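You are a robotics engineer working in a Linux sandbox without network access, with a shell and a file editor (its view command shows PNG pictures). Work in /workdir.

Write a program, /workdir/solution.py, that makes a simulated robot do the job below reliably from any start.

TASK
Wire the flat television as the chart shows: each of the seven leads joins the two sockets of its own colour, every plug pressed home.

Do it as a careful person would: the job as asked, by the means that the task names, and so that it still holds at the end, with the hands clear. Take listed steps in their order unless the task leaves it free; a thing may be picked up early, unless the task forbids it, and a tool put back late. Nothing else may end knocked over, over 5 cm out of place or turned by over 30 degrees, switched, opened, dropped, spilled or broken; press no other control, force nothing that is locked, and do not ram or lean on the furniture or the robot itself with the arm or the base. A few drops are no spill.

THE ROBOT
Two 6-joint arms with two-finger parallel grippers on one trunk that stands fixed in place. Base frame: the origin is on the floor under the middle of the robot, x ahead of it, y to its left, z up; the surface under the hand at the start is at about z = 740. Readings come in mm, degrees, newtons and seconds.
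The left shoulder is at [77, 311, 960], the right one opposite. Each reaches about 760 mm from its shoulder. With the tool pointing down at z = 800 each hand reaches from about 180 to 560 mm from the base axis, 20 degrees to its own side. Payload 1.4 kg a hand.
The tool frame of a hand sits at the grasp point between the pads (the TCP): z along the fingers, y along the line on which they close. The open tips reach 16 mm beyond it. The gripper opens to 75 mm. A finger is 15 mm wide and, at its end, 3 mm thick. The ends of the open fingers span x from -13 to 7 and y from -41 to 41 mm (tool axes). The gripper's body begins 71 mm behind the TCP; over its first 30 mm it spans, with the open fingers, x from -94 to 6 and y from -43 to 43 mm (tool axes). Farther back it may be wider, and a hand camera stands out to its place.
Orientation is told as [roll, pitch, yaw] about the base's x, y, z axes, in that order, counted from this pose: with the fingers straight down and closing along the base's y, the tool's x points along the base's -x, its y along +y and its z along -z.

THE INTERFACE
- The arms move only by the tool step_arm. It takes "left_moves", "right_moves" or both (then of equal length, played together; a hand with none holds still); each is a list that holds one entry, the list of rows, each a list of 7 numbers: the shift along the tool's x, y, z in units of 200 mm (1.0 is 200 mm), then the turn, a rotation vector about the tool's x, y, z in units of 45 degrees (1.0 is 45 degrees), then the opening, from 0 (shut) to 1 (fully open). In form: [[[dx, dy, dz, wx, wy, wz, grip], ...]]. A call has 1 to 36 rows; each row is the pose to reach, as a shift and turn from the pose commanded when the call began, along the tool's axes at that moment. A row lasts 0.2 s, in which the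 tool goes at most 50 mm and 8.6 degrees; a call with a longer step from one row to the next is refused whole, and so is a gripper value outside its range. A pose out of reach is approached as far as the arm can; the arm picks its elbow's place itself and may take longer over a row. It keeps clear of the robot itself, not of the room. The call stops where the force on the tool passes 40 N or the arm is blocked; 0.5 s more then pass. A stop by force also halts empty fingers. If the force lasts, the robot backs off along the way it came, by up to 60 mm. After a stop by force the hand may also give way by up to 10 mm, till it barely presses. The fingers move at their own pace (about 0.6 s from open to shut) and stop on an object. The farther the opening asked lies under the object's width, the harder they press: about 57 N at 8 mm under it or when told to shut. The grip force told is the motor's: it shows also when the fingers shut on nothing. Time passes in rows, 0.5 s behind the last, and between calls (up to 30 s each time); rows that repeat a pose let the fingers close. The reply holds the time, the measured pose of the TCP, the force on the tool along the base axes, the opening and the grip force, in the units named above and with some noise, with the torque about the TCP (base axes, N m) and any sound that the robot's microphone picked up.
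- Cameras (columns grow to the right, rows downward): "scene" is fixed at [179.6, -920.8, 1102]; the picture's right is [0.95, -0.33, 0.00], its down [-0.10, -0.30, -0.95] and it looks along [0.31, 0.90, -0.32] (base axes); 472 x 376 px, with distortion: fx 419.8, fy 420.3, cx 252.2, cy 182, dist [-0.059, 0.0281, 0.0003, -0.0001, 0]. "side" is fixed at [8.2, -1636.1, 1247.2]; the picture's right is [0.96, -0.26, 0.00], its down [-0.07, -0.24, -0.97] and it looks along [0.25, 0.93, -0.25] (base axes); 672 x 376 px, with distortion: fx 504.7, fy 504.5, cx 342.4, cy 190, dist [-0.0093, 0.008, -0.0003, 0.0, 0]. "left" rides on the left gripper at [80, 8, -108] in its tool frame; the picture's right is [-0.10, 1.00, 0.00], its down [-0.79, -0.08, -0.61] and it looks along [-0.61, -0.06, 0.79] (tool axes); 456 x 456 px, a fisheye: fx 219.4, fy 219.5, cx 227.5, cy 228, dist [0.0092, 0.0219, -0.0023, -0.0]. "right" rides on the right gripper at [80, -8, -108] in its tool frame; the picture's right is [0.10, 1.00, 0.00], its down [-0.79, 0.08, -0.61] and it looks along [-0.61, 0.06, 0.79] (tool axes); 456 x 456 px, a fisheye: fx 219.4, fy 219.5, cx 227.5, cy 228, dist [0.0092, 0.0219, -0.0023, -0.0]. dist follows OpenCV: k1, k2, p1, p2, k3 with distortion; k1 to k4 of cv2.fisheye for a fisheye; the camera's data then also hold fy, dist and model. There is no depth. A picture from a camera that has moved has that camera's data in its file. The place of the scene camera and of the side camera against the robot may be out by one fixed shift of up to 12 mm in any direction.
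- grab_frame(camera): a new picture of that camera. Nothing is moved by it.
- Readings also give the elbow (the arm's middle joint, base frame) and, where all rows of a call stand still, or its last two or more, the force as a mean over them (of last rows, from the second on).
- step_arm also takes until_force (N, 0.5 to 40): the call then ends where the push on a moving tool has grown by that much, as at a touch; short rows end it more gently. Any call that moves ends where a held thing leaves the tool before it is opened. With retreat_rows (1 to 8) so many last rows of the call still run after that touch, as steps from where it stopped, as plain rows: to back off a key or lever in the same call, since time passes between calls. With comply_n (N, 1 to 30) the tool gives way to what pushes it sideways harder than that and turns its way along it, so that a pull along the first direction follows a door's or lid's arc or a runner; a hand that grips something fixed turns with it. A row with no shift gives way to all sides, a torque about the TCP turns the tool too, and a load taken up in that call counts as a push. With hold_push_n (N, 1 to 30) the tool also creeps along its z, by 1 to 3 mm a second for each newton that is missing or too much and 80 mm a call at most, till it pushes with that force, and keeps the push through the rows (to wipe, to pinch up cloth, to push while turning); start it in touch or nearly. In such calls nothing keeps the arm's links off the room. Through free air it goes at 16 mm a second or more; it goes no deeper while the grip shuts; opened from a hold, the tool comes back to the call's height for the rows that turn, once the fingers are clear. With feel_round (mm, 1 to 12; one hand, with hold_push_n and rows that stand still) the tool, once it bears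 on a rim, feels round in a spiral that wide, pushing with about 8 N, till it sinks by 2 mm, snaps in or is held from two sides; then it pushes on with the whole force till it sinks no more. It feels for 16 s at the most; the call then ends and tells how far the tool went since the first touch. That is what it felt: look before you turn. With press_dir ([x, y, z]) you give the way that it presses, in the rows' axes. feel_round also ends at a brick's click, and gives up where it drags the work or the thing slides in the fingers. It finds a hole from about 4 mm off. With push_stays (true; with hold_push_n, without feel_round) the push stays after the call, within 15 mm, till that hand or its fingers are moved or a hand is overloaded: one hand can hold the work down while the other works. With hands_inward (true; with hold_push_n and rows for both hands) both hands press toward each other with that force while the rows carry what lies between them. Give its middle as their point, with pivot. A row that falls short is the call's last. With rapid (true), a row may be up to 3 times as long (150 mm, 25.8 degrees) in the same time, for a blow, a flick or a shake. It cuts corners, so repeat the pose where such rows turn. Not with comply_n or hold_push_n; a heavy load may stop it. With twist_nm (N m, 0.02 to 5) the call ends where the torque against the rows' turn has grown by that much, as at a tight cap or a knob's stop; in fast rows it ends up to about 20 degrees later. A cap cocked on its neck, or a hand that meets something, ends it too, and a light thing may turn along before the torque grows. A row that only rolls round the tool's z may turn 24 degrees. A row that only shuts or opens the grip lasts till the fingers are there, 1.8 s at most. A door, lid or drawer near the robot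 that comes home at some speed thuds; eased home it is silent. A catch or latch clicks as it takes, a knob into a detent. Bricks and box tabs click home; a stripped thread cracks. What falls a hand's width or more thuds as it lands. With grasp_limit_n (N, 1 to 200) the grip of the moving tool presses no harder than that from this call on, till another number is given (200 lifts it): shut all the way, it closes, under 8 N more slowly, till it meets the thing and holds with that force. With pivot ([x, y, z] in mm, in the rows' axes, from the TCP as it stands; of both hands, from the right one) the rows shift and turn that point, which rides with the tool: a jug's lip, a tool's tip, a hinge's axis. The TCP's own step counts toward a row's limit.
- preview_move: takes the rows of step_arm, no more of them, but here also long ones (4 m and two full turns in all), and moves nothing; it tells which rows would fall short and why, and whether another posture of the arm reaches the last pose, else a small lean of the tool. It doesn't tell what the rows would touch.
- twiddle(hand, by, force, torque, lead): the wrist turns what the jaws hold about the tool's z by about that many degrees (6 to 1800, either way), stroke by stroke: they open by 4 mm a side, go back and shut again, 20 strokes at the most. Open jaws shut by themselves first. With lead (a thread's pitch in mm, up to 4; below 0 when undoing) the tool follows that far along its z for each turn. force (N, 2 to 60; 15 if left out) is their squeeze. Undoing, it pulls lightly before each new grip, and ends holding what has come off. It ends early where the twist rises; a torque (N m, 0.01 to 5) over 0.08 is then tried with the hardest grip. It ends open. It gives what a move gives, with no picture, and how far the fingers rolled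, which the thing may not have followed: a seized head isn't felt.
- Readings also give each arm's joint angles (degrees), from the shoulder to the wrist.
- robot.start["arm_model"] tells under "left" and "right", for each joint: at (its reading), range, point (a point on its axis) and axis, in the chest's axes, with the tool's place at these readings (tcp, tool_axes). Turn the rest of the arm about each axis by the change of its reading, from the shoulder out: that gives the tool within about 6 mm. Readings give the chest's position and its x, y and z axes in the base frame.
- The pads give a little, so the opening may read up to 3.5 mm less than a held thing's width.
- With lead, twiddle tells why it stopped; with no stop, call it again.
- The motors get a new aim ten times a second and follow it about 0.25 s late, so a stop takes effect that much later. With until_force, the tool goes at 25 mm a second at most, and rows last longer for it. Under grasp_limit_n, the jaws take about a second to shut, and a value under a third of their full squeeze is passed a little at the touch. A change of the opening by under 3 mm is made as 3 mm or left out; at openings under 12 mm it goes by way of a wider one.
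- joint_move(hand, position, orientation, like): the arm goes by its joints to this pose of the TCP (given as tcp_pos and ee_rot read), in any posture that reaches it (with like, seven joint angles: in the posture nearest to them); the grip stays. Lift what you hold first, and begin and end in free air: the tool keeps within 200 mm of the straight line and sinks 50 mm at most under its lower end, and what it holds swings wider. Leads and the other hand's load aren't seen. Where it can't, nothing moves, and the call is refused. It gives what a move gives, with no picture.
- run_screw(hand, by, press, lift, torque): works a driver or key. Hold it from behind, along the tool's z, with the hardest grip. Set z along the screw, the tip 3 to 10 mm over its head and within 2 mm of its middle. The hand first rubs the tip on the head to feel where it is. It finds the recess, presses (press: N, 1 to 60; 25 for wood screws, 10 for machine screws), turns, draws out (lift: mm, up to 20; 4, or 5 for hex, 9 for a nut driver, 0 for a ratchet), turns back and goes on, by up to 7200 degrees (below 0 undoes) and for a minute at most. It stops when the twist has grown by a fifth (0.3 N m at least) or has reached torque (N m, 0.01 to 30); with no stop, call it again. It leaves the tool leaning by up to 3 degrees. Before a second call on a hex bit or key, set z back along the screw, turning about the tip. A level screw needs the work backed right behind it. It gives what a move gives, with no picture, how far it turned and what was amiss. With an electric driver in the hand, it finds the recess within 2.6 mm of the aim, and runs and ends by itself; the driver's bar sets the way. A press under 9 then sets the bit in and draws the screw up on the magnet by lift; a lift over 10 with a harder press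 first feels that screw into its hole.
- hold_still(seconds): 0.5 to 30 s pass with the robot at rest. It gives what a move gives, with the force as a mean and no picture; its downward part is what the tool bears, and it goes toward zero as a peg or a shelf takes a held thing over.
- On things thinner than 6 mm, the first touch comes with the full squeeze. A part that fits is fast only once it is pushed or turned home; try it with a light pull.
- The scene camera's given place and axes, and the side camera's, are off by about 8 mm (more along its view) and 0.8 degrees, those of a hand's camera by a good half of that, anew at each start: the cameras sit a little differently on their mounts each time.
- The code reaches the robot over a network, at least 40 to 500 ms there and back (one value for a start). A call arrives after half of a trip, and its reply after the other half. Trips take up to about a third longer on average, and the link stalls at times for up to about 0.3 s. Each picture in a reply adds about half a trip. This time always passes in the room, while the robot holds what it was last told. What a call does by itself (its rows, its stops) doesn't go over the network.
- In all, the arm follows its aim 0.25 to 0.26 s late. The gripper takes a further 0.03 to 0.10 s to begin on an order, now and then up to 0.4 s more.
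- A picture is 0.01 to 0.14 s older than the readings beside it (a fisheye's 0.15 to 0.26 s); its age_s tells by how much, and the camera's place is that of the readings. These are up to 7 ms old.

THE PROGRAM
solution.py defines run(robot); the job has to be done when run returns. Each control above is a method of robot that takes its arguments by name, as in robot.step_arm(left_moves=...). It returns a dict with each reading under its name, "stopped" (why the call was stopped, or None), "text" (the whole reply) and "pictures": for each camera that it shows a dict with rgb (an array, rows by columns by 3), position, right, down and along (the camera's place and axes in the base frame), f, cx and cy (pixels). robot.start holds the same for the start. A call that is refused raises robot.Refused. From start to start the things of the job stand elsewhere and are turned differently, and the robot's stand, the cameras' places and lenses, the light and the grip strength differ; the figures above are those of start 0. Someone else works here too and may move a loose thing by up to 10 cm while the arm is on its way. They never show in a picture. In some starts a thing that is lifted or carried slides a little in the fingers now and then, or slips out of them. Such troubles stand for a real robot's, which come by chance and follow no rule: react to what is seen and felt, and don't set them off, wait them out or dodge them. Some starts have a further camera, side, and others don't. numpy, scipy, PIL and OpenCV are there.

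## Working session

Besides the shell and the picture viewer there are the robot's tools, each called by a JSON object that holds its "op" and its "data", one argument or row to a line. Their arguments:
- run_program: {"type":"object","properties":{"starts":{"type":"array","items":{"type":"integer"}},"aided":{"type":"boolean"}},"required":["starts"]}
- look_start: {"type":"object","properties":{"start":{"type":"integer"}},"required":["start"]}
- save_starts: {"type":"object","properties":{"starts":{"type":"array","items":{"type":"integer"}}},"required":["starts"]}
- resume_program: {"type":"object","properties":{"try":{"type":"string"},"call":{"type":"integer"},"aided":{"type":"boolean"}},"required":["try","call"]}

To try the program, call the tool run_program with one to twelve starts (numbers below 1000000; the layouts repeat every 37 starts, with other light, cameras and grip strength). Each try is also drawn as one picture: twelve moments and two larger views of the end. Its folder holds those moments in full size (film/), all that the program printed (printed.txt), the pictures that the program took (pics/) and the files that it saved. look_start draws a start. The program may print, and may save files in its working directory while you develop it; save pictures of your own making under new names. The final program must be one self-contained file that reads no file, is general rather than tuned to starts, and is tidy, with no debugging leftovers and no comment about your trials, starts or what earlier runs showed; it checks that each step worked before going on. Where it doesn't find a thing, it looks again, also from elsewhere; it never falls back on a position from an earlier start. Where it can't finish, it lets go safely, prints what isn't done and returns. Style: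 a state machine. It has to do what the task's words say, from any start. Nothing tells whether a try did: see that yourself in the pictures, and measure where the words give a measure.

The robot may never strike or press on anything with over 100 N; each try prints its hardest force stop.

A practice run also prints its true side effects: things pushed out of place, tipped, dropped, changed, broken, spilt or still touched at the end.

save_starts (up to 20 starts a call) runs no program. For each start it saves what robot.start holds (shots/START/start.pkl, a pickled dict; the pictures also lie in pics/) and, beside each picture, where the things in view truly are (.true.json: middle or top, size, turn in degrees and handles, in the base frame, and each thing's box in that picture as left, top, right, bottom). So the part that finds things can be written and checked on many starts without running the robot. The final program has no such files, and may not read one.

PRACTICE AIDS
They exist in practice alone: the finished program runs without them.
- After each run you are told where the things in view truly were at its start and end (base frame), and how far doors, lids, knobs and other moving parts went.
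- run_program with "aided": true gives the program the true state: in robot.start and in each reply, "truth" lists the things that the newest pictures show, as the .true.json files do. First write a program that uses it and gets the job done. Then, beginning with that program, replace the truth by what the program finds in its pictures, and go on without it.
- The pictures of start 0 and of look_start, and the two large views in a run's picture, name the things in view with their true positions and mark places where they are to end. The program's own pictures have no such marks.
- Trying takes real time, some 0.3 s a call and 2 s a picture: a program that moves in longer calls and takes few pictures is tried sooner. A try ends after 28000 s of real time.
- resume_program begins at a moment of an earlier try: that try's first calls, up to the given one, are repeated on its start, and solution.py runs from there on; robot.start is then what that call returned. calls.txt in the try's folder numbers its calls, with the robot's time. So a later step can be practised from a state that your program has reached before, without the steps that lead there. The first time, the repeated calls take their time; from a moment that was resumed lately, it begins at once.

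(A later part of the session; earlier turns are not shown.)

```bash
cd /workdir && cat src/c_plan.py
```

```text
# ---------------------------------------------------------------- planning

# Balls (x, y, z, radius) that stand for a hand; a finger's y counts from its pad.
FINGER_BALLS = np.array([(3, 2, 12, 4), (-4, 2, 11, 4), (2, 3, 0, 5), (-14, 3, -1, 5), (0, 6, -17, 7), (-28, 6, -18, 7),
                         (-4, 10, -38, 11), (-46, 9, -40, 10), (-7, 14, -60, 15), (-45, 14, -60, 15), (-78, 12, -62, 14)])
BODY_BALLS = np.array([*((x, y, -86, 19) for x in (-77, -44, -11) for y in (-26, 26)), (-44, 0, -122, 34),
                       (10, 0, -128, 9), (35, 0, -128, 9), (60, 0, -128, 9), (90, 0, -125, 21)])
RADII = np.r_[FINGER_BALLS[:, 3].repeat(2), BODY_BALLS[:, 3], 40, 38, 45, 42, 42, 45, 50, 45]
FINGERS, HAND = 2 * len(FINGER_BALLS), 2 * len(FINGER_BALLS) + len(BODY_BALLS)
CAMERA = np.array([80.0, 0, -108])
# Where a hanging lead would meet the fingers' roots or the gripper's body, or pass on the wrong side of them.
BEHIND_FINGERS = (-94, -300, -400), (300, 300, -71)
STAND = (-200, -435, 0), (168, 435, 846)


def lack(value, wanted):
    """0 where a value is as large as wanted, 1 where it is zero, and more below that."""
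    return np.square(np.maximum(wanted - value, 0) / wanted)


def optimise(cost, centre, spread, count=400):
    """The cheapest vector that random search finds round a centre, and its cost; cost takes a stack of them."""
    elite = np.array([centre])
    for width, size in ((1.2, 2 * count), *((width, count // 2) for width in (0.5, 0.3, 0.17, 0.09, 0.04))):
        noise = RANDOM.normal(size=(size, len(centre))) * RANDOM.uniform(0.2, 1.3, (size, 1))
        x = np.vstack([elite, elite[RANDOM.integers(len(elite), size=size)] + noise * width * spread])
        costs = cost(x)
        elite = x[np.argsort(costs)[:max(2, int(20 * width))]]
    return elite[0], float(costs.min())


def best_of(rate, starts, spread, count):
    """What rate tells of the cheapest vector that is found from several starts; the first thing it tells is the cost."""
    x, _ = min((optimise(lambda x: rate(x)[0], start, spread, count) for start in starts), key=lambda found: found[1])
    return [part[0] for part in rate(x[None])]


class Posture:
    """An arm at a stack of joint angles, as balls."""

    def __init__(self, hand, q, gap, margin=None):
        joints, self.tool = joint_frames(hand, q)
        self.hand, self.q = hand, q
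        self.margin = np.minimum(q - JOINT_LOW, JOINT_HIGH - q).min(-1) if margin is None else margin
        fingers = (FINGER_BALLS[:, None, :3] + [0, gap / 2, 0]) * [[1, 1, 1], [1, -1, 1]]
        (shoulder, _), (elbow, _), (knuckle, _), (wrist, axis) = joints[1:5]
        links = [wrist, wrist + 74 * SIDE[hand] * axis, *(knuckle + t * (elbow - knuckle) for t in np.linspace(0, 1, 5)),
                 (shoulder + elbow) / 2]
        self.balls = np.concatenate([put(self.tool, np.vstack([*fingers, BODY_BALLS[:, :3]])), np.stack(links, -2)], -2)
        self.root = np.stack([shoulder * [0, 0, 1] + [60, 300 * SIDE[hand], -z] for z in (70, 0)]
                             + [shoulder + t * (elbow - shoulder) for t in (0.2, 0.45, 0.7)], -2)

    @classmethod
    def at(cls, hand, pose, gap):
        q, margin = inverse(hand, pose)
        return cls(hand, q, gap, margin)

    def distance(self, points, radii, skip=0, until=None):
        """The least distance to other balls, from a range of its own."""
        own = self.balls[..., skip:until, :]
        squares = (np.square(own).sum(-1)[..., None] + np.square(points).sum(-1)[..., None, :]
                   - 2 * own @ np.swapaxes(points, -1, -2))
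        return (np.sqrt(np.maximum(squares, 0)) - RADII[skip:until, None] - radii).min((-1, -2))

    def crowding(self, other, room=35):
        """The cost of being near the other arm."""
        return 3 * lack(self.distance(other.balls, RADII), room)

    def jostling(self, other):
        """The same, for hands whose fingers are to meet."""
        return 3 * lack(np.minimum(self.distance(other.balls, RADII, FINGERS), other.distance(self.balls, RADII, FINGERS)), 25)


def cable_length(colour):
    return LEAD_LENGTH[colour] - 7 - 2 * PLUG_BACK


def cable_curve(start, out, end, back, count=9):
    """Points on a slack cable that leaves its two ends in these directions; a shorter one bends it sooner."""
    start, out, end, back = np.broadcast_arrays(start, out, end, back)
    handle = 25 + 0.3 * norm(end - start)[..., None]
    t = np.linspace(0, 1, count)[:, None]
    weights = np.hstack([(1 - t) ** 3, 3 * t * (1 - t) ** 2, 3 * t ** 2 * (1 - t), t ** 3])
    return weights @ np.stack([start, start + handle * out, end + handle * back, end], -2)


def curve_length(points):
    return norm(np.diff(points, axis=-2)).sum(-1)


def box_distance(points, low, high):
    outside = np.maximum(np.subtract(low, points), points - high)
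    return norm(np.maximum(outside, 0)) + np.minimum(outside.max(-1), 0)


class Room:
    """What stands about: the table, the robot's stand, the television with its seated plugs, and the chart."""

    def __init__(self):
        self.tv, self.seated = tv_guess(420, 50, 0), set()

    def socket(self, colour, index):
        return self.tv @ shift(*SOCKETS[colour][index], 0)

    def local(self, points):
        return (points - place(self.tv)) @ self.tv[:3, :3]

    def off_tv(self, points):
        """How far points lie beside the television, seen from above."""
        return box_distance(self.local(points)[..., :2], (-118, -206), (138, 206))

    def on_table(self, points):
        """Whether points lie beside the television and the chart."""
        x, y, _ = np.moveaxis(self.local(points), -1, 0)
        return (self.off_tv(points) > 4) & ((x < 165) | (np.abs(y) > 300)) & (points[..., 0] < 800)

    def ground(self, points):
        """Points set down on the table or the television, as a cable drapes over the two."""
        return flat_ground(points) + (SOCKET_TOP - 13 - TABLE_Z) * ramp(self.off_tv(points), 45, 5)[..., None] * Z

    def clearance(self, points, table=True):
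        local = self.local(points)
        chart = np.maximum(0.94 * (185 + 0.35 * local[..., 2] - local[..., 0]), np.abs(local[..., 1]) - 290)
        return np.minimum.reduce([points[..., 2] - TABLE_Z * table, box_distance(local, (-118, -206, -99), (138, 206, -3)), chart,
                                  box_distance(points, *STAND), norm(points[..., :2] - [-20, 0]) - 60])

    def before_chart(self, eye, points):
        """How surely points show against the chart (0 to 1)."""
        x, y, _ = np.moveaxis(self.local(points), -1, 0)
        ahead, aside, _ = np.moveaxis(self.local(points) - self.local(eye), -1, 0)
        return ramp(np.abs(y + (230 - x) * aside / np.maximum(ahead, 1)), 380, 280)

    def plugs(self, sockets):
        return put(self.tv, [(*SOCKETS[colour][index], z) for colour, index in sockets for z in (10, 24)])

    def arches(self, sockets):
        """Points on the cables that run between these sockets."""
        ends = [put(self.tv, [(*xy, 20) for xy in SOCKETS[colour]]) for colour, index in sockets if index and (colour, 0) in sockets]
        return np.vstack([0 * Z, *(cable_curve(a, 1.4 * Z, b, 1.4 * Z)[1:-1] for a, b in ends)])

    def headroom(self, points):
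        """The clearance from the wired cables as well."""
        return np.minimum(self.clearance(points), norm(points[..., None, :] - self.arches(self.seated)).min(-1))

    def tangle(self, posture, sockets, skip=0, room=28):
        """The cost of being near the plugs in these sockets and near the cables between them."""
        if not sockets:
            return 0
        return (3 * lack(posture.distance(self.plugs(sockets), 10, skip), 12)
                + 1.2 * np.minimum(lack(posture.distance(self.arches(sockets), 3), room), 3))

    def strain(self, posture, room=30, skip=0):
        """The cost of a posture: near a joint's limit, near straight, or nearer than room to anything.

        Fingers that are at work on something are skipped, and their hand may come closer to the cables.
        """
        clearance = (self.clearance(posture.balls) - RADII)[..., skip:].min(-1)
        base = np.minimum(posture.distance(posture.root[..., :2, :] * [1, -1, 1], 60),
                          posture.distance(posture.root, np.array([60, 60, 42, 42, 42]), until=HAND))
        return (3 * lack(posture.margin, 9) + 0.5 * lack(posture.q[..., 2] - JOINT_LOW[2], 35) + 3 * lack(clearance, room)
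                + 3 * lack(base, 30) + self.tangle(posture, self.seated, skip, 28 if skip else 48))


# ---------------------------------------------------------------- how plugs are held and seated

STEEP_TILT, FLAT_TILT, EASY_TILT, TONGUE_TILT = 40, 52, 64, -90
LEAN, SIDE_LEAN, HOVER = 14.0, 12.0, 100.0
BEND, PICK_GAP, PASS_GAP, TAKE_GAP = 25.0, 26.0, 36.0, 44.0
JOINT_STIFFNESS = np.array([80.0, 80, 80, 10, 10, 10])


class Hold:
    """How a hand holds a plug: the plug's pose in the tool's frame, and the tilt of its axis against the fingers.

    A plug is seated with a hold on its body.  The other hand can take it from there by its tongue, and hand it back.
    A hold may prove unfit to "seat" the plug, to "pass" it on, or to "hang" the lead from.
    """

    def __init__(self, plug, unfit=()):
        self.plug, self.unfit = plug, unfit
        self.tilt = np.degrees(np.arctan2(plug[0, 2], plug[2, 2]))
        self.wide = abs(roll_between(turn(Y, self.tilt), plug)) < 45
        self.front = put(inv(plug), [FINGER[3]])[0, 2]
        self.part = "body" if 0 < self.tilt < 105 and self.front < 11 else None
        if self.tilt < 0 and self.front > 6.5:
            self.part = "tongue"

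    @classmethod
    @cache
    def usual(cls, wide, tilt):
        slant = abs(tilt - TONGUE_TILT)
        steepness = ramp(abs(tilt), 90, FLAT_TILT)
        middle = (17 + slant / 10, 0, 7.5) if slant < 12 else (2 + 1.5 * steepness, 0, 10.5 + 2 * steepness)
        return cls(shift(middle) @ turn(Y, tilt) @ turn(Z, 0 if wide else 90))

    def squared(self, wide):
        """This hold once the pads have shut flat on the plug."""
        return Hold(shift(place(self.plug) * [1, 0, 1]) @ turn(Y, self.tilt) @ turn(Z, 0 if wide else 90))

    def unfit_to(self, *uses):
        return Hold(self.plug, self.unfit + uses)

    def suits(self, wanted, slack=0):
        """Whether this hold does for the one that is wanted."""
        if "seat" in self.unfit or self.part != wanted.part or norm(place(inv(wanted.plug) @ self.plug)[:2]) > 7 + slack:
            return False
        if self.part == "tongue":
            return self.front < 15
        return self.wide == wanted.wide and -3 - slack < self.front < 8.5 + slack and 0.7 < self.tilt / wanted.tilt < 1.2 + slack / 20

    def fills(self, gap):
        """Whether the fingers' gap is what it should be with this hold."""
        low = (10 if self.wide else 4.2) if self.part == "tongue" else (13.6 if self.wide else 10.5)
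        return low < gap < (16.8 if self.wide else 13.6)

    def outlet(self, tool):
        """Where the cable leaves the plug, and in which direction."""
        plug = tool @ self.plug
        return place(plug) - PLUG_BACK * plug[..., :3, 2], -plug[..., :3, 2]

    def draping(self, tool):
        """The cost of an attitude in which the cable has to bend far, or would come to rest on the hand."""
        up, angle = tool[..., 2, :3], np.radians(abs(self.tilt) - 10)
        clear = up @ [np.sign(self.tilt) * np.cos(angle), 0, -np.sin(angle)] + np.clip((abs(self.tilt) - FLAT_TILT) / 55, 0, 0.7)
        return lack(clear, 0.7) + 0.15 * np.square(up[..., 1]) + 0.25 * lack(1 - self.outlet(tool)[1][..., 2], 1)

    def winding(self, tool, end):
        """The cost of the cable's other end lying behind the fingers, so that it might wind round one (0 to 1)."""
        x, _, z = np.moveaxis(unit(put(inv(tool), end[..., None, :])[..., 0, :] - place(self.plug)), -1, 0)
        x = x * np.sign(self.tilt)
        behind = np.clip(np.arctan2(z, x), -np.pi / 2, 0.17)
        return np.square(ramp(x * np.cos(behind) + z * np.sin(behind), 0.62, 1))

    def far(self, tool, colour):
        """The far plug's pose when it hangs free."""
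        start, way = self.outlet(tool)
        angle = np.arccos(np.clip(-way[..., 2:], -1, 1))
        drop = cable_length(colour) + PLUG_BACK - 2 * BEND * (1 - np.cos(angle / 2))
        at = start + unit(way * [1, 1, 0]) * 2 * BEND * np.sin(angle / 2) - drop * Z
        rot = turn(unit(np.cross(way, -Z)), np.degrees(angle[..., 0])) @ tool @ self.plug @ turn(X, 180)
        return frame(rot[..., :3, :3], at)


@cache
def route(holds, goals, kinked, depth=5):
    """How the hands get from their holds to seating the plugs: the effort, and the take that comes first, if any.

    A goal is the hand and the hold that seat a plug.  A take is (hand, hold, hanging): that hand takes the plug that
    hangs from the other hand, or the one in its fingers.
    """
    if not goals:
        return 0, None
    routes, loose, easy = [(np.inf, None)], len(goals) == 2, Hold.usual(False, EASY_TILT)
    for hand, own, offered in zip(HANDS, holds, holds[::-1]):
        takes, body = [], dict(goals[::-1]).get(hand, easy)
        hangs = loose and offered and "hang" not in offered.unfit
        if hand == goals[0][0] and own and own.suits(body) and (hangs or not loose):
            routes.append((route((None, offered)[::SIDE[hand]], goals[1:], kinked, 2)[0], None))
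        if offered and offered.part and "pass" not in offered.unfit:
            takes.append((0.2 if loose else 0.25, body if offered.part == "tongue" else Hold.usual(True, TONGUE_TILT), None))
        if hangs:
            takes.append((0.35 + 0.3 * kinked, easy, offered))
        if hangs and body.tilt > STEEP_TILT + 1:
            takes.append((0.4 + 0.9 * kinked, body, offered))
        for effort, hold, kept in takes if depth else ():
            rest = route((hold, kept)[::SIDE[hand]], goals, kinked, depth - 1)[0]
            routes.append((effort + 0.15 * bool(own) + rest, (hand, hold, bool(kept))))
    return min(routes, key=lambda way: way[0])


def pressing(hand, q, point, force):
    """How far the joints' aims have to lead for a force at a point."""
    return np.degrees(force @ jacobian(hand, q, point)[:3] / JOINT_STIFFNESS)


class Berth:
    """One way for a hand to seat a plug: the socket, the hand's heading on the television, and its tilt."""

    def __init__(self, hand, colour, index, yaw, tilt):
        self.hand, self.colour, self.index, self.yaw = hand, colour, index, yaw
        self.key, self.hold = (colour, index), Hold.usual(yaw == 0, tilt)
        self.steep = tilt < FLAT_TILT
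        self.name = hand, self.key, yaw, self.steep

    def mouth(self, tv):
        """The middle of the socket's mouth, with x along the hand's heading."""
        return tv @ shift(*SOCKETS[self.colour][self.index], 0) @ turn(Z, self.yaw)

    def plug(self, tv, tip, lean=0.0, side=0.0, spin=0.0):
        """The plug's pose with its tip here, leaning away from the hand and to the left, and spun about its axis."""
        return (self.mouth(tv) @ shift(tip) @ turn(Y, lean) @ turn(X, -side) @ DOWN
                @ turn(Z, spin + (0 if self.hold.wide else 90)) @ shift(0, 0, -PLUG_TIP))

    def seated(self, tv):
        return self.plug(tv, (SEAT_HEIGHT - PLUG_TIP) * Z)

    def postures(self, tv, side=0.0):
        """The arm with the plug home, at the socket's mouth, and above it."""
        plugs = [self.seated(tv), self.plug(tv, 3 * Z, LEAN, side), self.plug(tv, HOVER * Z, LEAN, side)]
        return Posture.at(self.hand, np.array(plugs) @ inv(self.hold.plug), 22)

    def aims(self, tv, forces, *leans):
        """The postures to which the arm is told to go for these forces, given along the mouth's axes."""
        q, mouth = inverse(self.hand, self.plug(tv, -3 * Z, *leans) @ inv(self.hold.plug))[0], self.mouth(tv)
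        return Posture(self.hand, q + pressing(self.hand, q, place(mouth), np.array(forces) @ mouth[:3, :3].T), 22)

    def refusal(self, tv, forces, *leans):
        """The cost of aims for these forces that lie beyond a joint's limit or in the robot's stand."""
        aims = self.aims(tv, forces, *leans)
        return lack(aims.margin, 4) + 2 * lack((box_distance(aims.balls, *STAND) - RADII).min(-1), 26)

    def thrust(self, tv):
        """The cost, and the force for each newton of pressing down; near the stand it has to slant away from that."""
        slants = np.linspace(0, 0.5, 11)
        forces = (slants[:, None] * X - Z) @ self.mouth(tv)[:3, :3]
        costs = self.refusal(tv, np.array([18, 28])[:, None, None] * forces).max(0) + np.square(slants)
        return costs.min(), forces[costs.argmin()]

    def cornering(self, side):
        """The forces that slide the tongue's low corner across the slot, and then along it into its corner."""
        return ((8, 3 * side, -8), (3, 8 * side, -10)) if self.hold.wide else ((3, 7 * side, -8), (9, 2 * side, -10))

    def sides(self, room):
        """The ways in which the plug can lean aside as it enters, from the best on."""
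        costs = {side: room.strain(self.postures(room.tv, side), 10, FINGERS)[1] - 1e-4 * side * self.yaw
                 + self.refusal(room.tv, self.cornering(np.sign(side)), LEAN, side).max() for side in (SIDE_LEAN, -SIDE_LEAN)}
        return [side for side in sorted(costs, key=costs.get) if costs[side] < min(costs.values()) + 0.6]

    def cost(self, room):
        return (room.strain(self.postures(room.tv), 3, FINGERS).max() + self.thrust(room.tv)[0]
                + 0.25 * self.hold.wide + 0.5 * self.steep)


def wirings(room, colour):
    """The ways to wire a lead from the cheapest on, each (cost, first berth, second berth).

    It is easier with a plug in each hand; where only one hand reaches the sockets, the other feeds it the lead.
    """
    berths = [Berth(hand, colour, index, yaw, tilt)
              for hand, index, yaw, tilt in product(HANDS, (0, 1), (-90, 0, 90), (FLAT_TILT, STEEP_TILT))]
    costs, ways = {berth: berth.cost(room) for berth in berths}, []
    for second in (berth for berth in berths if berth.key not in room.seated):
        other = colour, 1 - second.index
        ahead = unit(place(inv(second.mouth(room.tv)) @ room.socket(*other)))[0]
        cost = costs[second] + room.tangle(second.postures(room.tv), {other}).max() + 0.4 * max(0.2 - ahead, 0)
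        for first in (berth for berth in berths if berth.key == other):
            if first.hand == second.hand or not (first.steep or second.steep):
                feeding = (0.15 + 0.5 * first.steep) * (first.hand == second.hand and other not in room.seated)
                ways.append((cost + feeding + costs[first], first, second))
    return sorted(ways, key=lambda way: way[0])


def plan_order(room):
    """The leads' order, so that the hands stay clear of what is wired."""
    options = {}
    for colour in SOCKETS:
        options[colour] = []
        for cost, first, second in wirings(room, colour)[:20]:
            postures = [berth.postures(room.tv) for berth in (first, second)]
            clash = {other: sum(room.tangle(posture, {(other, 0), (other, 1)}).max() for posture in postures)
                     for other in SOCKETS if other != colour}
            options[colour].append((cost, clash))
    plans = {frozenset(): (0.0, [])}
    for _ in SOCKETS:
        longer = {}
        for done, (total, steps) in plans.items():
            for colour in (colour for colour in SOCKETS if colour not in done):
                for cost, clash in options[colour]:
                    cost += total + sum(clash[other] for other in done)
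                    if cost < longer.get(done | {colour}, (np.inf,))[0]:
                        longer[done | {colour}] = cost, steps + [colour]
        plans = longer
    return plans[frozenset(SOCKETS)][1]
```

```bash
cd /workdir && cat src/e_cell.py src/d_move.py
```

```text
# ---------------------------------------------------------------- both arms and the lead between them

class Cell:
    """The arms in the room, what they hold of the lead at hand, and the moves that have to respect both."""

    def __init__(self, robot):
        self.arms, self.room = Arms(robot), Room()
        self.colour, self.holds = None, {}

    def posture(self, hand):
        return Posture(hand, self.arms.joints(hand), self.arms.opening[hand])

    def anchors(self):
        """The backs of this lead's seated plugs."""
        return [place(self.room.socket(*key)) + (SEAT_HEIGHT + PLUG_BACK) * Z
                for key in self.room.seated if key[0] == self.colour]

    def length(self):
        """The cable's free length, which is less while it is wound round a finger."""
        return cable_length(self.colour) - 45 * any("hang" in hold.unfit for hold in self.holds.values())

    def looping(self, tools):
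        """The cost of bending the lead towards a loop between the two hands; it would keep the kink."""
        (start, out), (end, back) = (self.holds[hand].outlet(tools[hand]) for hand in HANDS)
        span = (end - start) / cable_length(self.colour)
        bending = 8 - 4 * (out * back).sum(-1) + 12 * (span * (span - out + back)).sum(-1)
        return 0.3 * lack(norm(span), 0.45) + 0.4 * lack(14 - bending, 6)

    def load_cost(self, postures):
        """The cost of pulling the held lead taut, of catching it with a hand, or of dragging it over things."""
        tools = {hand: postures[hand].tool for hand in self.holds}
        ends, cost = [self.holds[hand].outlet(tool)[0] for hand, tool in tools.items()] + self.anchors(), 0
        if tools and len(ends) > 1:
            cost = 3 * lack(self.length() - norm(ends[0] - ends[1]), 25)
        if len(tools) == 2:
            cost += self.looping(tools)
            cost += 2 * sum(self.holds[hand].winding(tools[hand], end) for hand, end in zip(tools, ends[::-1]))
        elif tools:
            (hand, tool), = tools.items()
            cable = self.free_cable(hand, tool)[..., 3::3, :]
            cost += 2 * self.holds[hand].winding(tool, cable[..., -1, :])
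            cost += 0.5 * lack(postures[OTHER[hand]].distance(cable, 12), 15)
            cost += (len(ends) == 1) * lack(self.room.headroom(cable[..., -1, :]) - PLUG_BACK - PLUG_TIP, 70)
        return cost

    def travel(self, goals, load=True):
        """Bring the hands to their goals by a way that keeps clear of everything; an arm without a goal stays."""
        start = np.concatenate([self.arms.joints(hand) for hand in HANDS])
        end = np.concatenate([inverse(hand, goals[hand])[0] if hand in goals else self.arms.joints(hand) for hand in HANDS])
        free = np.repeat([hand in goals for hand in HANDS], 6)

        def course(x, count):
            t = np.linspace(0, 1, count + 2)[1:-1, None]
            paced = t + np.tanh(x[:, None, 12:]).repeat(6, -1) * np.sin(np.pi * t) / np.pi
            return start + (end - start) * paced + free * x[:, None, :12] * np.sqrt(np.sin(np.pi * t))

        def cost(x):
            q = course(x, 11)
            postures = {hand: Posture(hand, q[..., 6 * i:6 * i + 6], self.arms.opening[hand]) for i, hand in enumerate(HANDS)}
            total = sum(self.room.strain(postures[hand]) for hand in goals) + postures["left"].crowding(postures["right"])
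            total += load * self.load_cost(postures)
            return total.mean(-1) + 0.15 * total.max(-1) + np.square(x[:, :12] / 100).sum(-1)

        x, spread = np.zeros(14), np.array([8, 8, 10, 12, 10, 12] * 2 + [0.7, 0.7])
        for enough, width, count in ((0.04, 1, 160), (0.45, 2, 400), (0.7, 2.5, 400)):
            if cost(x[None])[0] > enough:
                x, _ = optimise(cost, x, width * spread, count)
        count = int(np.clip(np.abs(end - start).max() / 8 + np.abs(x[:12]).max() / 3, 1, 9))
        q = np.vstack([course(x[None], count)[0], end])
        self.arms.sweep({hand: list(q[:, 6 * i:6 * i + 6]) for i, hand in enumerate(HANDS) if hand in goals})

    def viewpoint(self, hand, target, distance, yaw=0.0, pitch=0.0):
        """A pose, near the one asked for, from which the hand's camera has a free view of the target."""
        def poses(x):
            return shift(target) @ attitude(x[:, 0], x[:, 1]) @ shift(-CAMERA - x[:, 2:] * unit(Z - 0.12 * X))

        def cost(x):
            posture = Posture.at(hand, poses(x), self.arms.opening[hand])
            return (self.room.strain(posture, 45) + (OTHER[hand] in self.holds) * posture.crowding(self.posture(OTHER[hand]), 60)
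                    + 0.05 * np.square((x - wanted) / spread).sum(-1))

        wanted, spread = np.array([yaw, pitch, distance]), np.array([30, 15, 40.0])
        return poses(optimise(cost, wanted, spread, 100)[0][None])[0]

    def look_at(self, hand, target, distance, yaw=0.0, pitch=0.0):
        """Take a picture of the target; the other hand makes way unless it holds the lead."""
        idle = {other: PARK[other] for other in HANDS if other not in self.holds}
        self.travel({**idle, hand: self.viewpoint(hand, target, distance, yaw, pitch)})
        return self.arms.look(hand)

    def free_cable(self, hand, tool):
        """Points on the cable from a hand to the lead's other plug, which is seated or hangs."""
        hold, anchors = self.holds[hand], self.anchors()
        start, way = hold.outlet(tool)
        if anchors:
            return cable_curve(start, way, anchors[0], Z, 13)
        return cable_curve(start, 0.45 * way, place(hold.far(tool, self.colour)) + PLUG_BACK * Z, Z, 13)

    def offering(self, holder, tool):
        """The cost of going to a stack of poses and holding the lead out there, and points on its free cable."""
        room, hold, posture, cable = self.room, self.holds[holder], Posture.at(holder, tool, 8), self.free_cable(holder, tool)
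        way = forward(holder, np.linspace(posture.q, self.arms.joints(holder), 4, endpoint=False))
        cost = room.strain(posture) + room.strain(Posture.at(holder, tool @ shift(0, 0, -45), 26))
        cost += 0.3 * lack(posture.distance(cable[:, 4:], 2), 15)
        cost += 0.8 * hold.winding(way, next(iter(self.anchors()), place(way) - 200 * Z)).max(0)
        if self.anchors():
            return cost + 2 * lack(self.length() - curve_length(cable) + 5, 22), cable
        return cost + lack(room.clearance(cable[:, -1]), 125) + lack(room.headroom(cable[:, -1]), 85) + hold.draping(tool), cable

    def meeting(self, holder, tool, plug, wanted):
        """For a stack of offers, and the poses that the offered plug may have in each: the other hand's cost and grip."""
        offer, pose = Posture.at(holder, tool, 8), plug @ inv(wanted.plug)
        postures = [Posture.at(OTHER[holder], pose @ shift(0, 0, -back), TAKE_GAP) for back in (0, 55)]
        return sum(self.room.strain(posture) + posture.jostling(offer) for posture in postures), pose

    def reaching(self, holder, tool, plug, wanted):
        """The same for a hanging plug, which gives way if the gripper's body meets its cable."""
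        cost, pose = self.meeting(holder, tool, plug, wanted)
        if self.colour == "white":
            cost += 0.3 * self.room.before_chart(put(pose, [CAMERA])[..., 0, :], place(plug))
        start, way = self.holds[holder].outlet(tool)
        cable = cable_curve(start, 0.45 * way, place(plug) - PLUG_BACK * plug[..., :3, 2], -0.3 * plug[..., :3, 2], 17)
        return cost + 1.5 * lack(box_distance(put(inv(pose), cable), *BEHIND_FINGERS).min(-1), 22), pose

    def plan_offer(self, holder, wanted, seen=None):
        """The cost, and poses of the holder, of the plug that hangs from it, and of the other hand as it grips.

        The cable twists as the holder turns, which makes the plug's roll a matter of chance.
        """
        hold, side, now = self.holds[holder], SIDE[holder], self.arms.tool(holder)
        drift = np.eye(4) if seen is None else inv(hold.far(now, self.colour)) @ seen
        usual, spread = np.array([350, 40 * side, 1040, -75 * side, 45, 0]), np.array([60, 70, 35, 35, 20, 55.0])
        spins = np.arange(-60, 91, 30)[:, None]

        def rate(x):
            tool = shift(x[:, :3]) @ attitude(*x[:, 3:].T)
            plug = hold.far(tool, self.colour) @ drift
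            cost = self.offering(holder, tool)[0] + 0.004 * np.square((x - usual) / spread).sum(-1)
            spun = frame((turn(Z, spins) @ plug)[..., :3, :3], place(plug))
            grips, poses = self.reaching(holder, tool, np.concatenate([spun, spun @ turn(Z, 180)]), wanted)
            turned = norm((tool - now)[:, 2, :3])
            if seen is not None:
                cost += np.square((inverse(holder, tool)[0] - self.arms.joints(holder)) / 250).sum(-1) + 0.3 * np.square(turned)
            doubt = 1000 if seen is None else 10 + 35 * turned + 0.1 * norm(place(tool - now))
            chances = np.exp(-np.square(spins / doubt) / 2)
            risks = 1.2 * np.tanh(np.minimum(grips[:6], grips[6:]) / 1.2)
            cost += (chances * risks).sum(0) / chances.sum(0) + 0.05 * grips.min(0)
            return cost, tool, plug, poses[grips.argmin(0), np.arange(len(x))]

        if seen is not None:
            return best_of(rate, [np.r_[place(now), attitude_angles(now)]], spread, 200)
        starts = [usual + [0, 0, 40, yaw * side, -5, roll * side] for yaw, roll in ((0, 0), (50, 110), (110, -70))]
        return best_of(rate, starts, spread, 100)

    def plan_grip(self, hand, wanted, plug):
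        """The cost and pose of the best grip on a hanging plug; the pads square one that is a little askew."""
        askew = np.array([*product((-1, 0, 1), (-0.5, 0, 1), np.linspace(-1, 1, 7))])
        turns = askew * [12, 8, 10 if wanted.wide else 16] @ turn(Z, 0 if wanted.wide else 90)[:3, :3]
        plugs = np.concatenate([plug @ turn(Z, roll) @ turn(-turns) for roll in (0, 180)])
        costs, poses = self.reaching(OTHER[hand], self.arms.tool(OTHER[hand])[None], plugs[:, None], wanted)
        costs = costs[:, 0] + np.tile(np.square(askew) @ [0.3, 0.2, 0.2], 2)
        best = np.argmin(costs + 0.05 * np.square(poses[:, 0] - self.arms.tool(hand))[:, :3, :3].sum((1, 2)))
        return costs[best], poses[best, 0]

    def plan_pass(self, holder, wanted):
        """The cost, and poses of the holder and of the other hand as that takes the plug out of its fingers.

        The cable must neither hide the plug from that hand nor be in its way.
        """
        hold, side, anchors = self.holds[holder], SIDE[holder], self.anchors()
        usual = np.r_[anchors[0] + 140 * Z if anchors else (350, 0, 1040), -75 * side, 60, 0]

        def rate(x):
            tool = shift(x[:, :3]) @ attitude(*x[:, 3:].T)
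            cost, cable = self.offering(holder, tool)
            grips, poses = self.meeting(holder, tool, tool @ hold.plug @ turn(Z, [[0], [180]]), wanted)
            eye = put(poses, [CAMERA - 20 * Z])
            sight = eye + np.linspace(0, 0.8, 5)[:, None] * (put(tool, [place(hold.plug)]) - eye)
            grips += 0.5 * lack(norm(cable[:, 2:, None] - sight[:, :, None]).min((2, 3)), 30)
            grips += 0.3 * np.tanh(lack(Posture.at(OTHER[holder], poses, TAKE_GAP).distance(cable[:, 3:], 2), 15))
            grips += 1.5 * wanted.winding(poses, cable[:, -1])
            cost += grips.min(0) + np.square((inverse(holder, tool)[0] - self.arms.joints(holder)) / 400).sum(-1)
            return cost, tool, poses[grips.argmin(0), np.arange(len(x))]

        starts = [usual + [0, 0, 0, yaw * side, 0, roll] for yaw in (-25, 40) for roll in (-110, 0, 110)]
        return best_of(rate, starts, np.array([70, 70, 30, 30, 25, 45.0]), 160)

    def plan_pick(self, hand, view, plug, wide, effort):
        """The cost, pose and hold of the best grip on a lying plug; effort(hand, hold) tells what a hold leaves to do."""
        room, tilts = self.room, np.r_[54:127:11, -100:-49:10]
        holds = [Hold.usual(wide, tilt) for tilt in tilts]
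        flat = shift(place(plug)) @ turn(Z, heading(plug[:3, 2])) @ turn(Y, 90) @ turn(Z, 180 * (tilts > 0) + 90 * (not wide))
        tool = flat @ inv(np.array([hold.plug for hold in holds]))
        posture = Posture.at(hand, tool, PICK_GAP)
        fingers = put(tool, [(x, y, z) for x, _, z, _ in FINGER_BALLS[:6] for y in (-19, -15, -11, 11, 15, 19)])
        under = fingers * [1, 1, 0] + (plug[2, 3] - 2) * Z
        crowded = (clutter(view, self.colour, under) * ramp(fingers[..., 2] - plug[2, 3], 16, 4)).sum(-1)
        if room.off_tv(place(plug)) < 0:
            beside = posture.distance(put(room.tv, [(*xy, -5) for pair in SOCKETS.values() for xy in pair]), 11)
        else:
            beside = (room.clearance(posture.balls, False) - RADII).min(-1)
        cost = (room.strain(posture, 12, FINGERS) + room.strain(Posture.at(hand, shift(0, 0, 60) @ tool, PICK_GAP))
                + 3 * lack(beside, 6) + np.tanh(crowded / 6) + np.square((np.abs(tilts) - 85) / 90)
                + [effort(hand, hold) for hold in holds])
        best = np.argmin(cost)
        return cost[best], tool[best], holds[best]

    def plan_glance(self, hand, tool, plug, grip, aside=True):
        """A pose near a grip from which the hand sees the plug that hangs from the other hand's tool, clear of the fingers.

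        From aside, it sees the tilt that the plug would have in that grip.
        """
        x = np.array([*product((0, -25, -50), range(-70, 71, 35), (-60, -85), range(-70, 71, 10))], float)
        poses = plug @ turn(Z, x[:, 3]) @ inv(plug) @ grip @ shift(x[:, :3])
        posture, holder, eye = Posture.at(hand, poses, TAKE_GAP), Posture.at(OTHER[hand], tool, 8), put(poses, [CAMERA])
        sight = eye + np.linspace(0, 0.8, 7)[:, None] * (place(plug) - eye)
        cost = (self.room.strain(posture) + posture.crowding(holder, 25) + lack(holder.distance(sight, 0), 20)
                + lack(posture.distance(self.free_cable(OTHER[hand], tool)[4:], 2), 45)
                + 4 * aside * lack(np.abs(unit(place(plug) - eye[:, 0]) @ grip[:3, 1]), 0.85)
                + np.square((x + [50, 0, 70, 0]) / [90, 400, 200, 200]).sum(-1))
        return poses[np.argmin(cost)]

    def plan_lowering(self, hand, tool):
        """A pose in which a hand's end of the lead hangs almost straight down from the other hand at this pose."""
        hold, other, now = self.holds[hand], self.holds[OTHER[hand]], {name: self.arms.joints(name) for name in HANDS}
        keeper, (start, out) = Posture.at(OTHER[hand], tool, 2), other.outlet(tool)
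        length, spread = cable_length(self.colour), np.array([40, 40, 10, 10, 120.0])

        def rate(x):
            line = shift(start) @ DOWN @ turn(x[:, :3] * [1, 1, 0])
            bend = np.arccos(np.clip(line[:, :3, 2] @ out, -1, 1))
            plug = (line @ shift(0, 0, length - 25 - 20 * (bend - np.sin(bend)))
                    @ turn(x[:, 2:] * [1, 1, 0]) @ turn(Z, x[:, 4]) @ shift(0, 0, PLUG_BACK))
            pose = plug @ inv(hold.plug)
            postures = [Posture.at(hand, pose @ shift(0, 0, -back), 26) for back in (0, 45)]
            cost = 1.5 * sum(self.room.strain(posture) + keeper.crowding(posture) for posture in postures)
            cost += lack(self.room.headroom(place(plug)), 60) + 0.04 * np.square(x[:, :4] / spread[:4]).sum(-1)
            cost += lack(keeper.distance(put(line, np.outer((0.3, 0.5, 0.7), length * Z)), 2), 10)
            cost += sum(self.looping({posture.hand: forward(posture.hand, share * posture.q + (1 - share) * now[posture.hand])
                                      for posture in (keeper, postures[0])}) for share in (0.35, 0.65)) / 2
            return cost + np.square((postures[0].q - now[hand]) / 500).sum(-1), pose

        return best_of(rate, np.outer(range(0, 360, 90), np.eye(5)[4]), spread, 120)[1]

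    def plan_escort(self, berth, sides, slack=15):
        """The pose in which the helper keeps its end of the lead slack while the other hand seats its plug."""
        helper, tv = OTHER[berth.hand], self.room.tv
        busy = [berth.postures(tv, lean).q for lean in sides] + [berth.aims(tv, np.outer((12, 30), berth.thrust(tv)[1])).q]
        busy += [berth.aims(tv, berth.cornering(np.sign(lean)), LEAN, lean).q for lean in sides]
        busy, hold = Posture(berth.hand, np.vstack(busy)[:, None], 22), self.holds[helper]
        back = place(berth.seated(tv)) + PLUG_BACK * Z
        usual, spread = np.r_[back + [0, 80 * SIDE[helper], 110], -75 * SIDE[helper], 60, 0], np.array([55, 55, 30, 35, 22, 45.0])

        def cost(x):
            tool = shift(x[:, :3]) @ attitude(*x[:, 3:].T)
            posture, cable = Posture.at(helper, tool, self.arms.opening[helper]), cable_curve(*hold.outlet(tool), back, Z)
            spare = self.length() - curve_length(cable)
            return (self.room.strain(posture) + posture.crowding(busy, 50).max(0) + 2 * lack(spare + 20 - slack, 20)
                    + hold.winding(tool, back) + berth.hold.winding(busy.tool, cable[:, 0]).max(0)
                    + lack(self.room.headroom(place(tool @ hold.plug)), 60) + 0.02 * np.square((x - usual) / spread).sum(-1))

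        x, _ = optimise(cost, usual, spread)
        return shift(x[:3]) @ attitude(*x[3:])


# ---------------------------------------------------------------- moving

FRICTION = np.array([0.4, 1.1, 0.8, 0.8, 0.8, 0.6])
PLAY = np.array([0.6, 0.8, 0.8, 1.5, 1.3, 2.0])
SAG = np.array([0, -0.5, -0.3, 0.2, 0, 0])
FULL_OPEN = 75.0
PARK = {hand: shift(300, 430 * SIDE[hand], 1020) @ DOWN for hand in HANDS}


class Setback(Exception):
    """A step did not work out; the state machine looks again and decides anew."""


def read_pose(reading, hand):
    rot = Rotation.from_euler("xyz", reading[hand + "_ee_rot"], degrees=True).as_matrix()
    return frame(rot, reading[hand + "_tcp_pos"]) @ DOWN


def picture_pose(picture):
    u, _, v = np.linalg.svd(np.array([picture["right"], picture["down"], picture["along"]], float).T)
    return frame(u @ v, picture["position"])


def table_colour(view):
    """The colour that a neutral grey as bright as the table has in this picture."""
    pixels = view.rgb[view.free[..., 0] > 0]
    red, blue = (pixels[:, i] / (pixels[:, 1] + 1) for i in (0, 2))
    pixels = pixels[(red > 0.8) & (red < 1.15) & (blue > 0.78) & (blue < 1.12)]
    return np.median(pixels[pixels[:, 1] >= np.percentile(pixels[:, 1], 60)], 0) / TABLE_TINT


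class Arms:
    """Both arms, commanded in joint angles, and their cameras."""

    def __init__(self, robot):
        self.robot, self.reading, self.heard = robot, robot.start, Counter()
        self.offset = {hand: np.zeros(6) for hand in HANDS}
        self.aim = {hand: self.joints(hand) for hand in HANDS}
        self.opening = {hand: FULL_OPEN for hand in HANDS}
        self.sag = {hand: SAG.copy() for hand in HANDS}
        self.mount = {hand: inv(read_pose(robot.start, hand)) @ picture_pose(robot.start["pictures"][hand])
                      for hand in HANDS}
        self.balance = {hand: np.ones(3) for hand in HANDS}

    def joints(self, hand):
        return inverse(hand, read_pose(self.reading, hand))[0] + self.offset[hand]

    def tool(self, hand):
        return forward(hand, self.joints(hand))

    def gap(self, hand):
        return self.reading[hand + "_finger_gap"]

    def correct(self, offsets):
        """From now on, count each arm's joint angles with these offsets to its readings."""
        for hand in HANDS:
            self.aim[hand] = self.aim[hand] + offsets[hand] - self.offset[hand]
        self.offset = offsets

    def call(self, control, **arguments):
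        """Use one of the robot's controls, and note the sounds that its reply tells of."""
        reply = getattr(self.robot, control)(**arguments)
        lines = [line for line in reply["text"].split("\n") if "heard" in line]
        self.heard.update(sound for line in lines for sound in ("snap", "pop") if sound in line)
        return reply

    def look(self, hand):
        self.picture = self.call("grab_frame", camera=hand)["pictures"][hand]
        return View(self.picture, self.tool(hand), self.mount[hand], self.gap(hand), self.balance[hand])

    def calibrate(self, hand):
        """Find a camera's colour cast and its place on the hand; it has to look at the table."""
        self.balance[hand] = np.ones(3)
        self.balance[hand] = table_colour(self.look(hand))
        view = View(self.picture, self.tool(hand), self.mount[hand], self.gap(hand), self.balance[hand])
        mount, found = calibrate_mount(view, self.mount[hand])
        if found > 0.6:
            self.mount[hand] = mount
        return found > 0.6

    def jump(self, hand, pose):
        """Go to a pose, as the readings count it, by an absolute command, which later steps count from."""
        angles = Rotation.from_matrix((pose @ DOWN)[:3, :3]).as_euler("xyz", degrees=True)
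        self.reading = self.call("joint_move", hand=hand, position=place(pose).tolist(), orientation=angles.tolist(),
                                 like=list(self.reading[hand + "_joint angles"]))
        self.aim[hand] = inverse(hand, pose)[0] + self.offset[hand]

    def pin(self, hand, q):
        """Aim an arm anew at joint angles close to its own, since a move that was cut short leaves the aims unknown."""
        self.aim[hand] = self.joints(hand)
        with suppress(self.robot.Refused):
            self.jump(hand, forward(hand, np.clip(q - self.offset[hand], JOINT_LOW + 2, JOINT_HIGH - 2)))

    def play(self, rows, firm=False):
        """Send rows of joint aims, equally many for each hand named; a firm move may be cut short."""
        for first in range(0, len(next(iter(rows.values()))), 36):
            moves, last = {}, {}
            for hand, aims in rows.items():
                aims = np.clip(aims[first:first + 36] - self.offset[hand], JOINT_LOW + 1, JOINT_HIGH - 1)
                steps = inv(forward(hand, self.aim[hand] - self.offset[hand])) @ forward(hand, aims)
                moves[hand + "_moves"] = [[[*map(float, untwist(step) / ([200] * 3 + [45] * 3)),
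                                            self.opening[hand] / FULL_OPEN] for step in steps]]
                last[hand] = aims[-1] + self.offset[hand]
            self.reading = self.call("step_arm", **moves)
            self.aim.update(last)
            stopped = self.reading["stopped"] or "hand out of reach" in self.reading["text"] and "out of reach"
            if stopped:
                for hand in HANDS:
                    self.pin(hand, self.joints(hand) if hand in rows else self.aim[hand])
                if firm and "left the tool" not in stopped and "other arm" not in stopped:
                    return
                raise Setback(f"a move was stopped ({stopped})")

    def sweep(self, stations, step=36.0, hold=1, firm=False):
        """Pass through joint angles, in step for the hands named, in rows that the robot accepts."""
        rows = {hand: [self.aim[hand]] for hand in stations}
        for goals in zip(*stations.values()):
            goals, count = {hand: goal + self.sag[hand] for hand, goal in zip(stations, goals)}, 1
            for hand, goal in goals.items():
                poses = forward(hand, np.linspace(rows[hand][-1], goal, 5))
                hops = np.array([untwist(hop) for hop in inv(poses[:-1]) @ poses[1:]])
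                count = max(count, np.ceil(4 * max(norm(hops[:, :3]).max() / step, norm(hops[:, 3:]).max() / 7.6)))
            for hand, goal in goals.items():
                rows[hand] += list(np.linspace(rows[hand][-1], goal, int(count) + 1)[1:])
        self.play({hand: aims[1:] + aims[-1:] * hold for hand, aims in rows.items()}, firm)

    def glide(self, hand, *poses, step=25.0):
        self.sweep({hand: list(inverse(hand, np.array(poses))[0])}, step, firm=True)

    def run_up(self, hand, pose, start):
        """The joint steps from a pose back to a start, each long enough to take up the joint's play."""
        away = inverse(hand, start)[0] - inverse(hand, pose)[0]
        return np.where(away < 0, -1, 1) * np.maximum(np.abs(away), PLAY)

    def close_in(self, hand, pose, away):
        """Reach a pose closely: back off, then creep up, so that friction acts the same way each time."""
        goal, drag = inverse(hand, pose)[0], -np.sign(away) * FRICTION
        creep = [goal + drag + away * share for share in (0.85, 0.6, 0.38, 0.2, 0.08, 0)]
        self.sweep({hand: [goal + away - drag] * 2 + creep}, 20, hold=2)
        self.sag[hand] = np.clip(self.sag[hand] + 0.6 * (goal - self.joints(hand)), SAG - 2.5 * PLAY, SAG + 2.5 * PLAY)

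    def push(self, hand, *stages):
        """Lead the soft joints beyond poses, so that the hand presses; a stage is (pose, point, force, rows)."""
        aims = [self.aim[hand] - self.sag[hand]]
        for pose, point, force, rows in stages:
            q = inverse(hand, pose)[0]
            aims += list(np.linspace(aims[-1], q + pressing(hand, q, point, force), rows + 1)[1:])
        self.sweep({hand: aims[1:]}, hold=2, firm=True)

    def grip(self, hand, opening):
        self.opening[hand] = opening
        self.play({hand: [self.aim[hand]] * 6})
```

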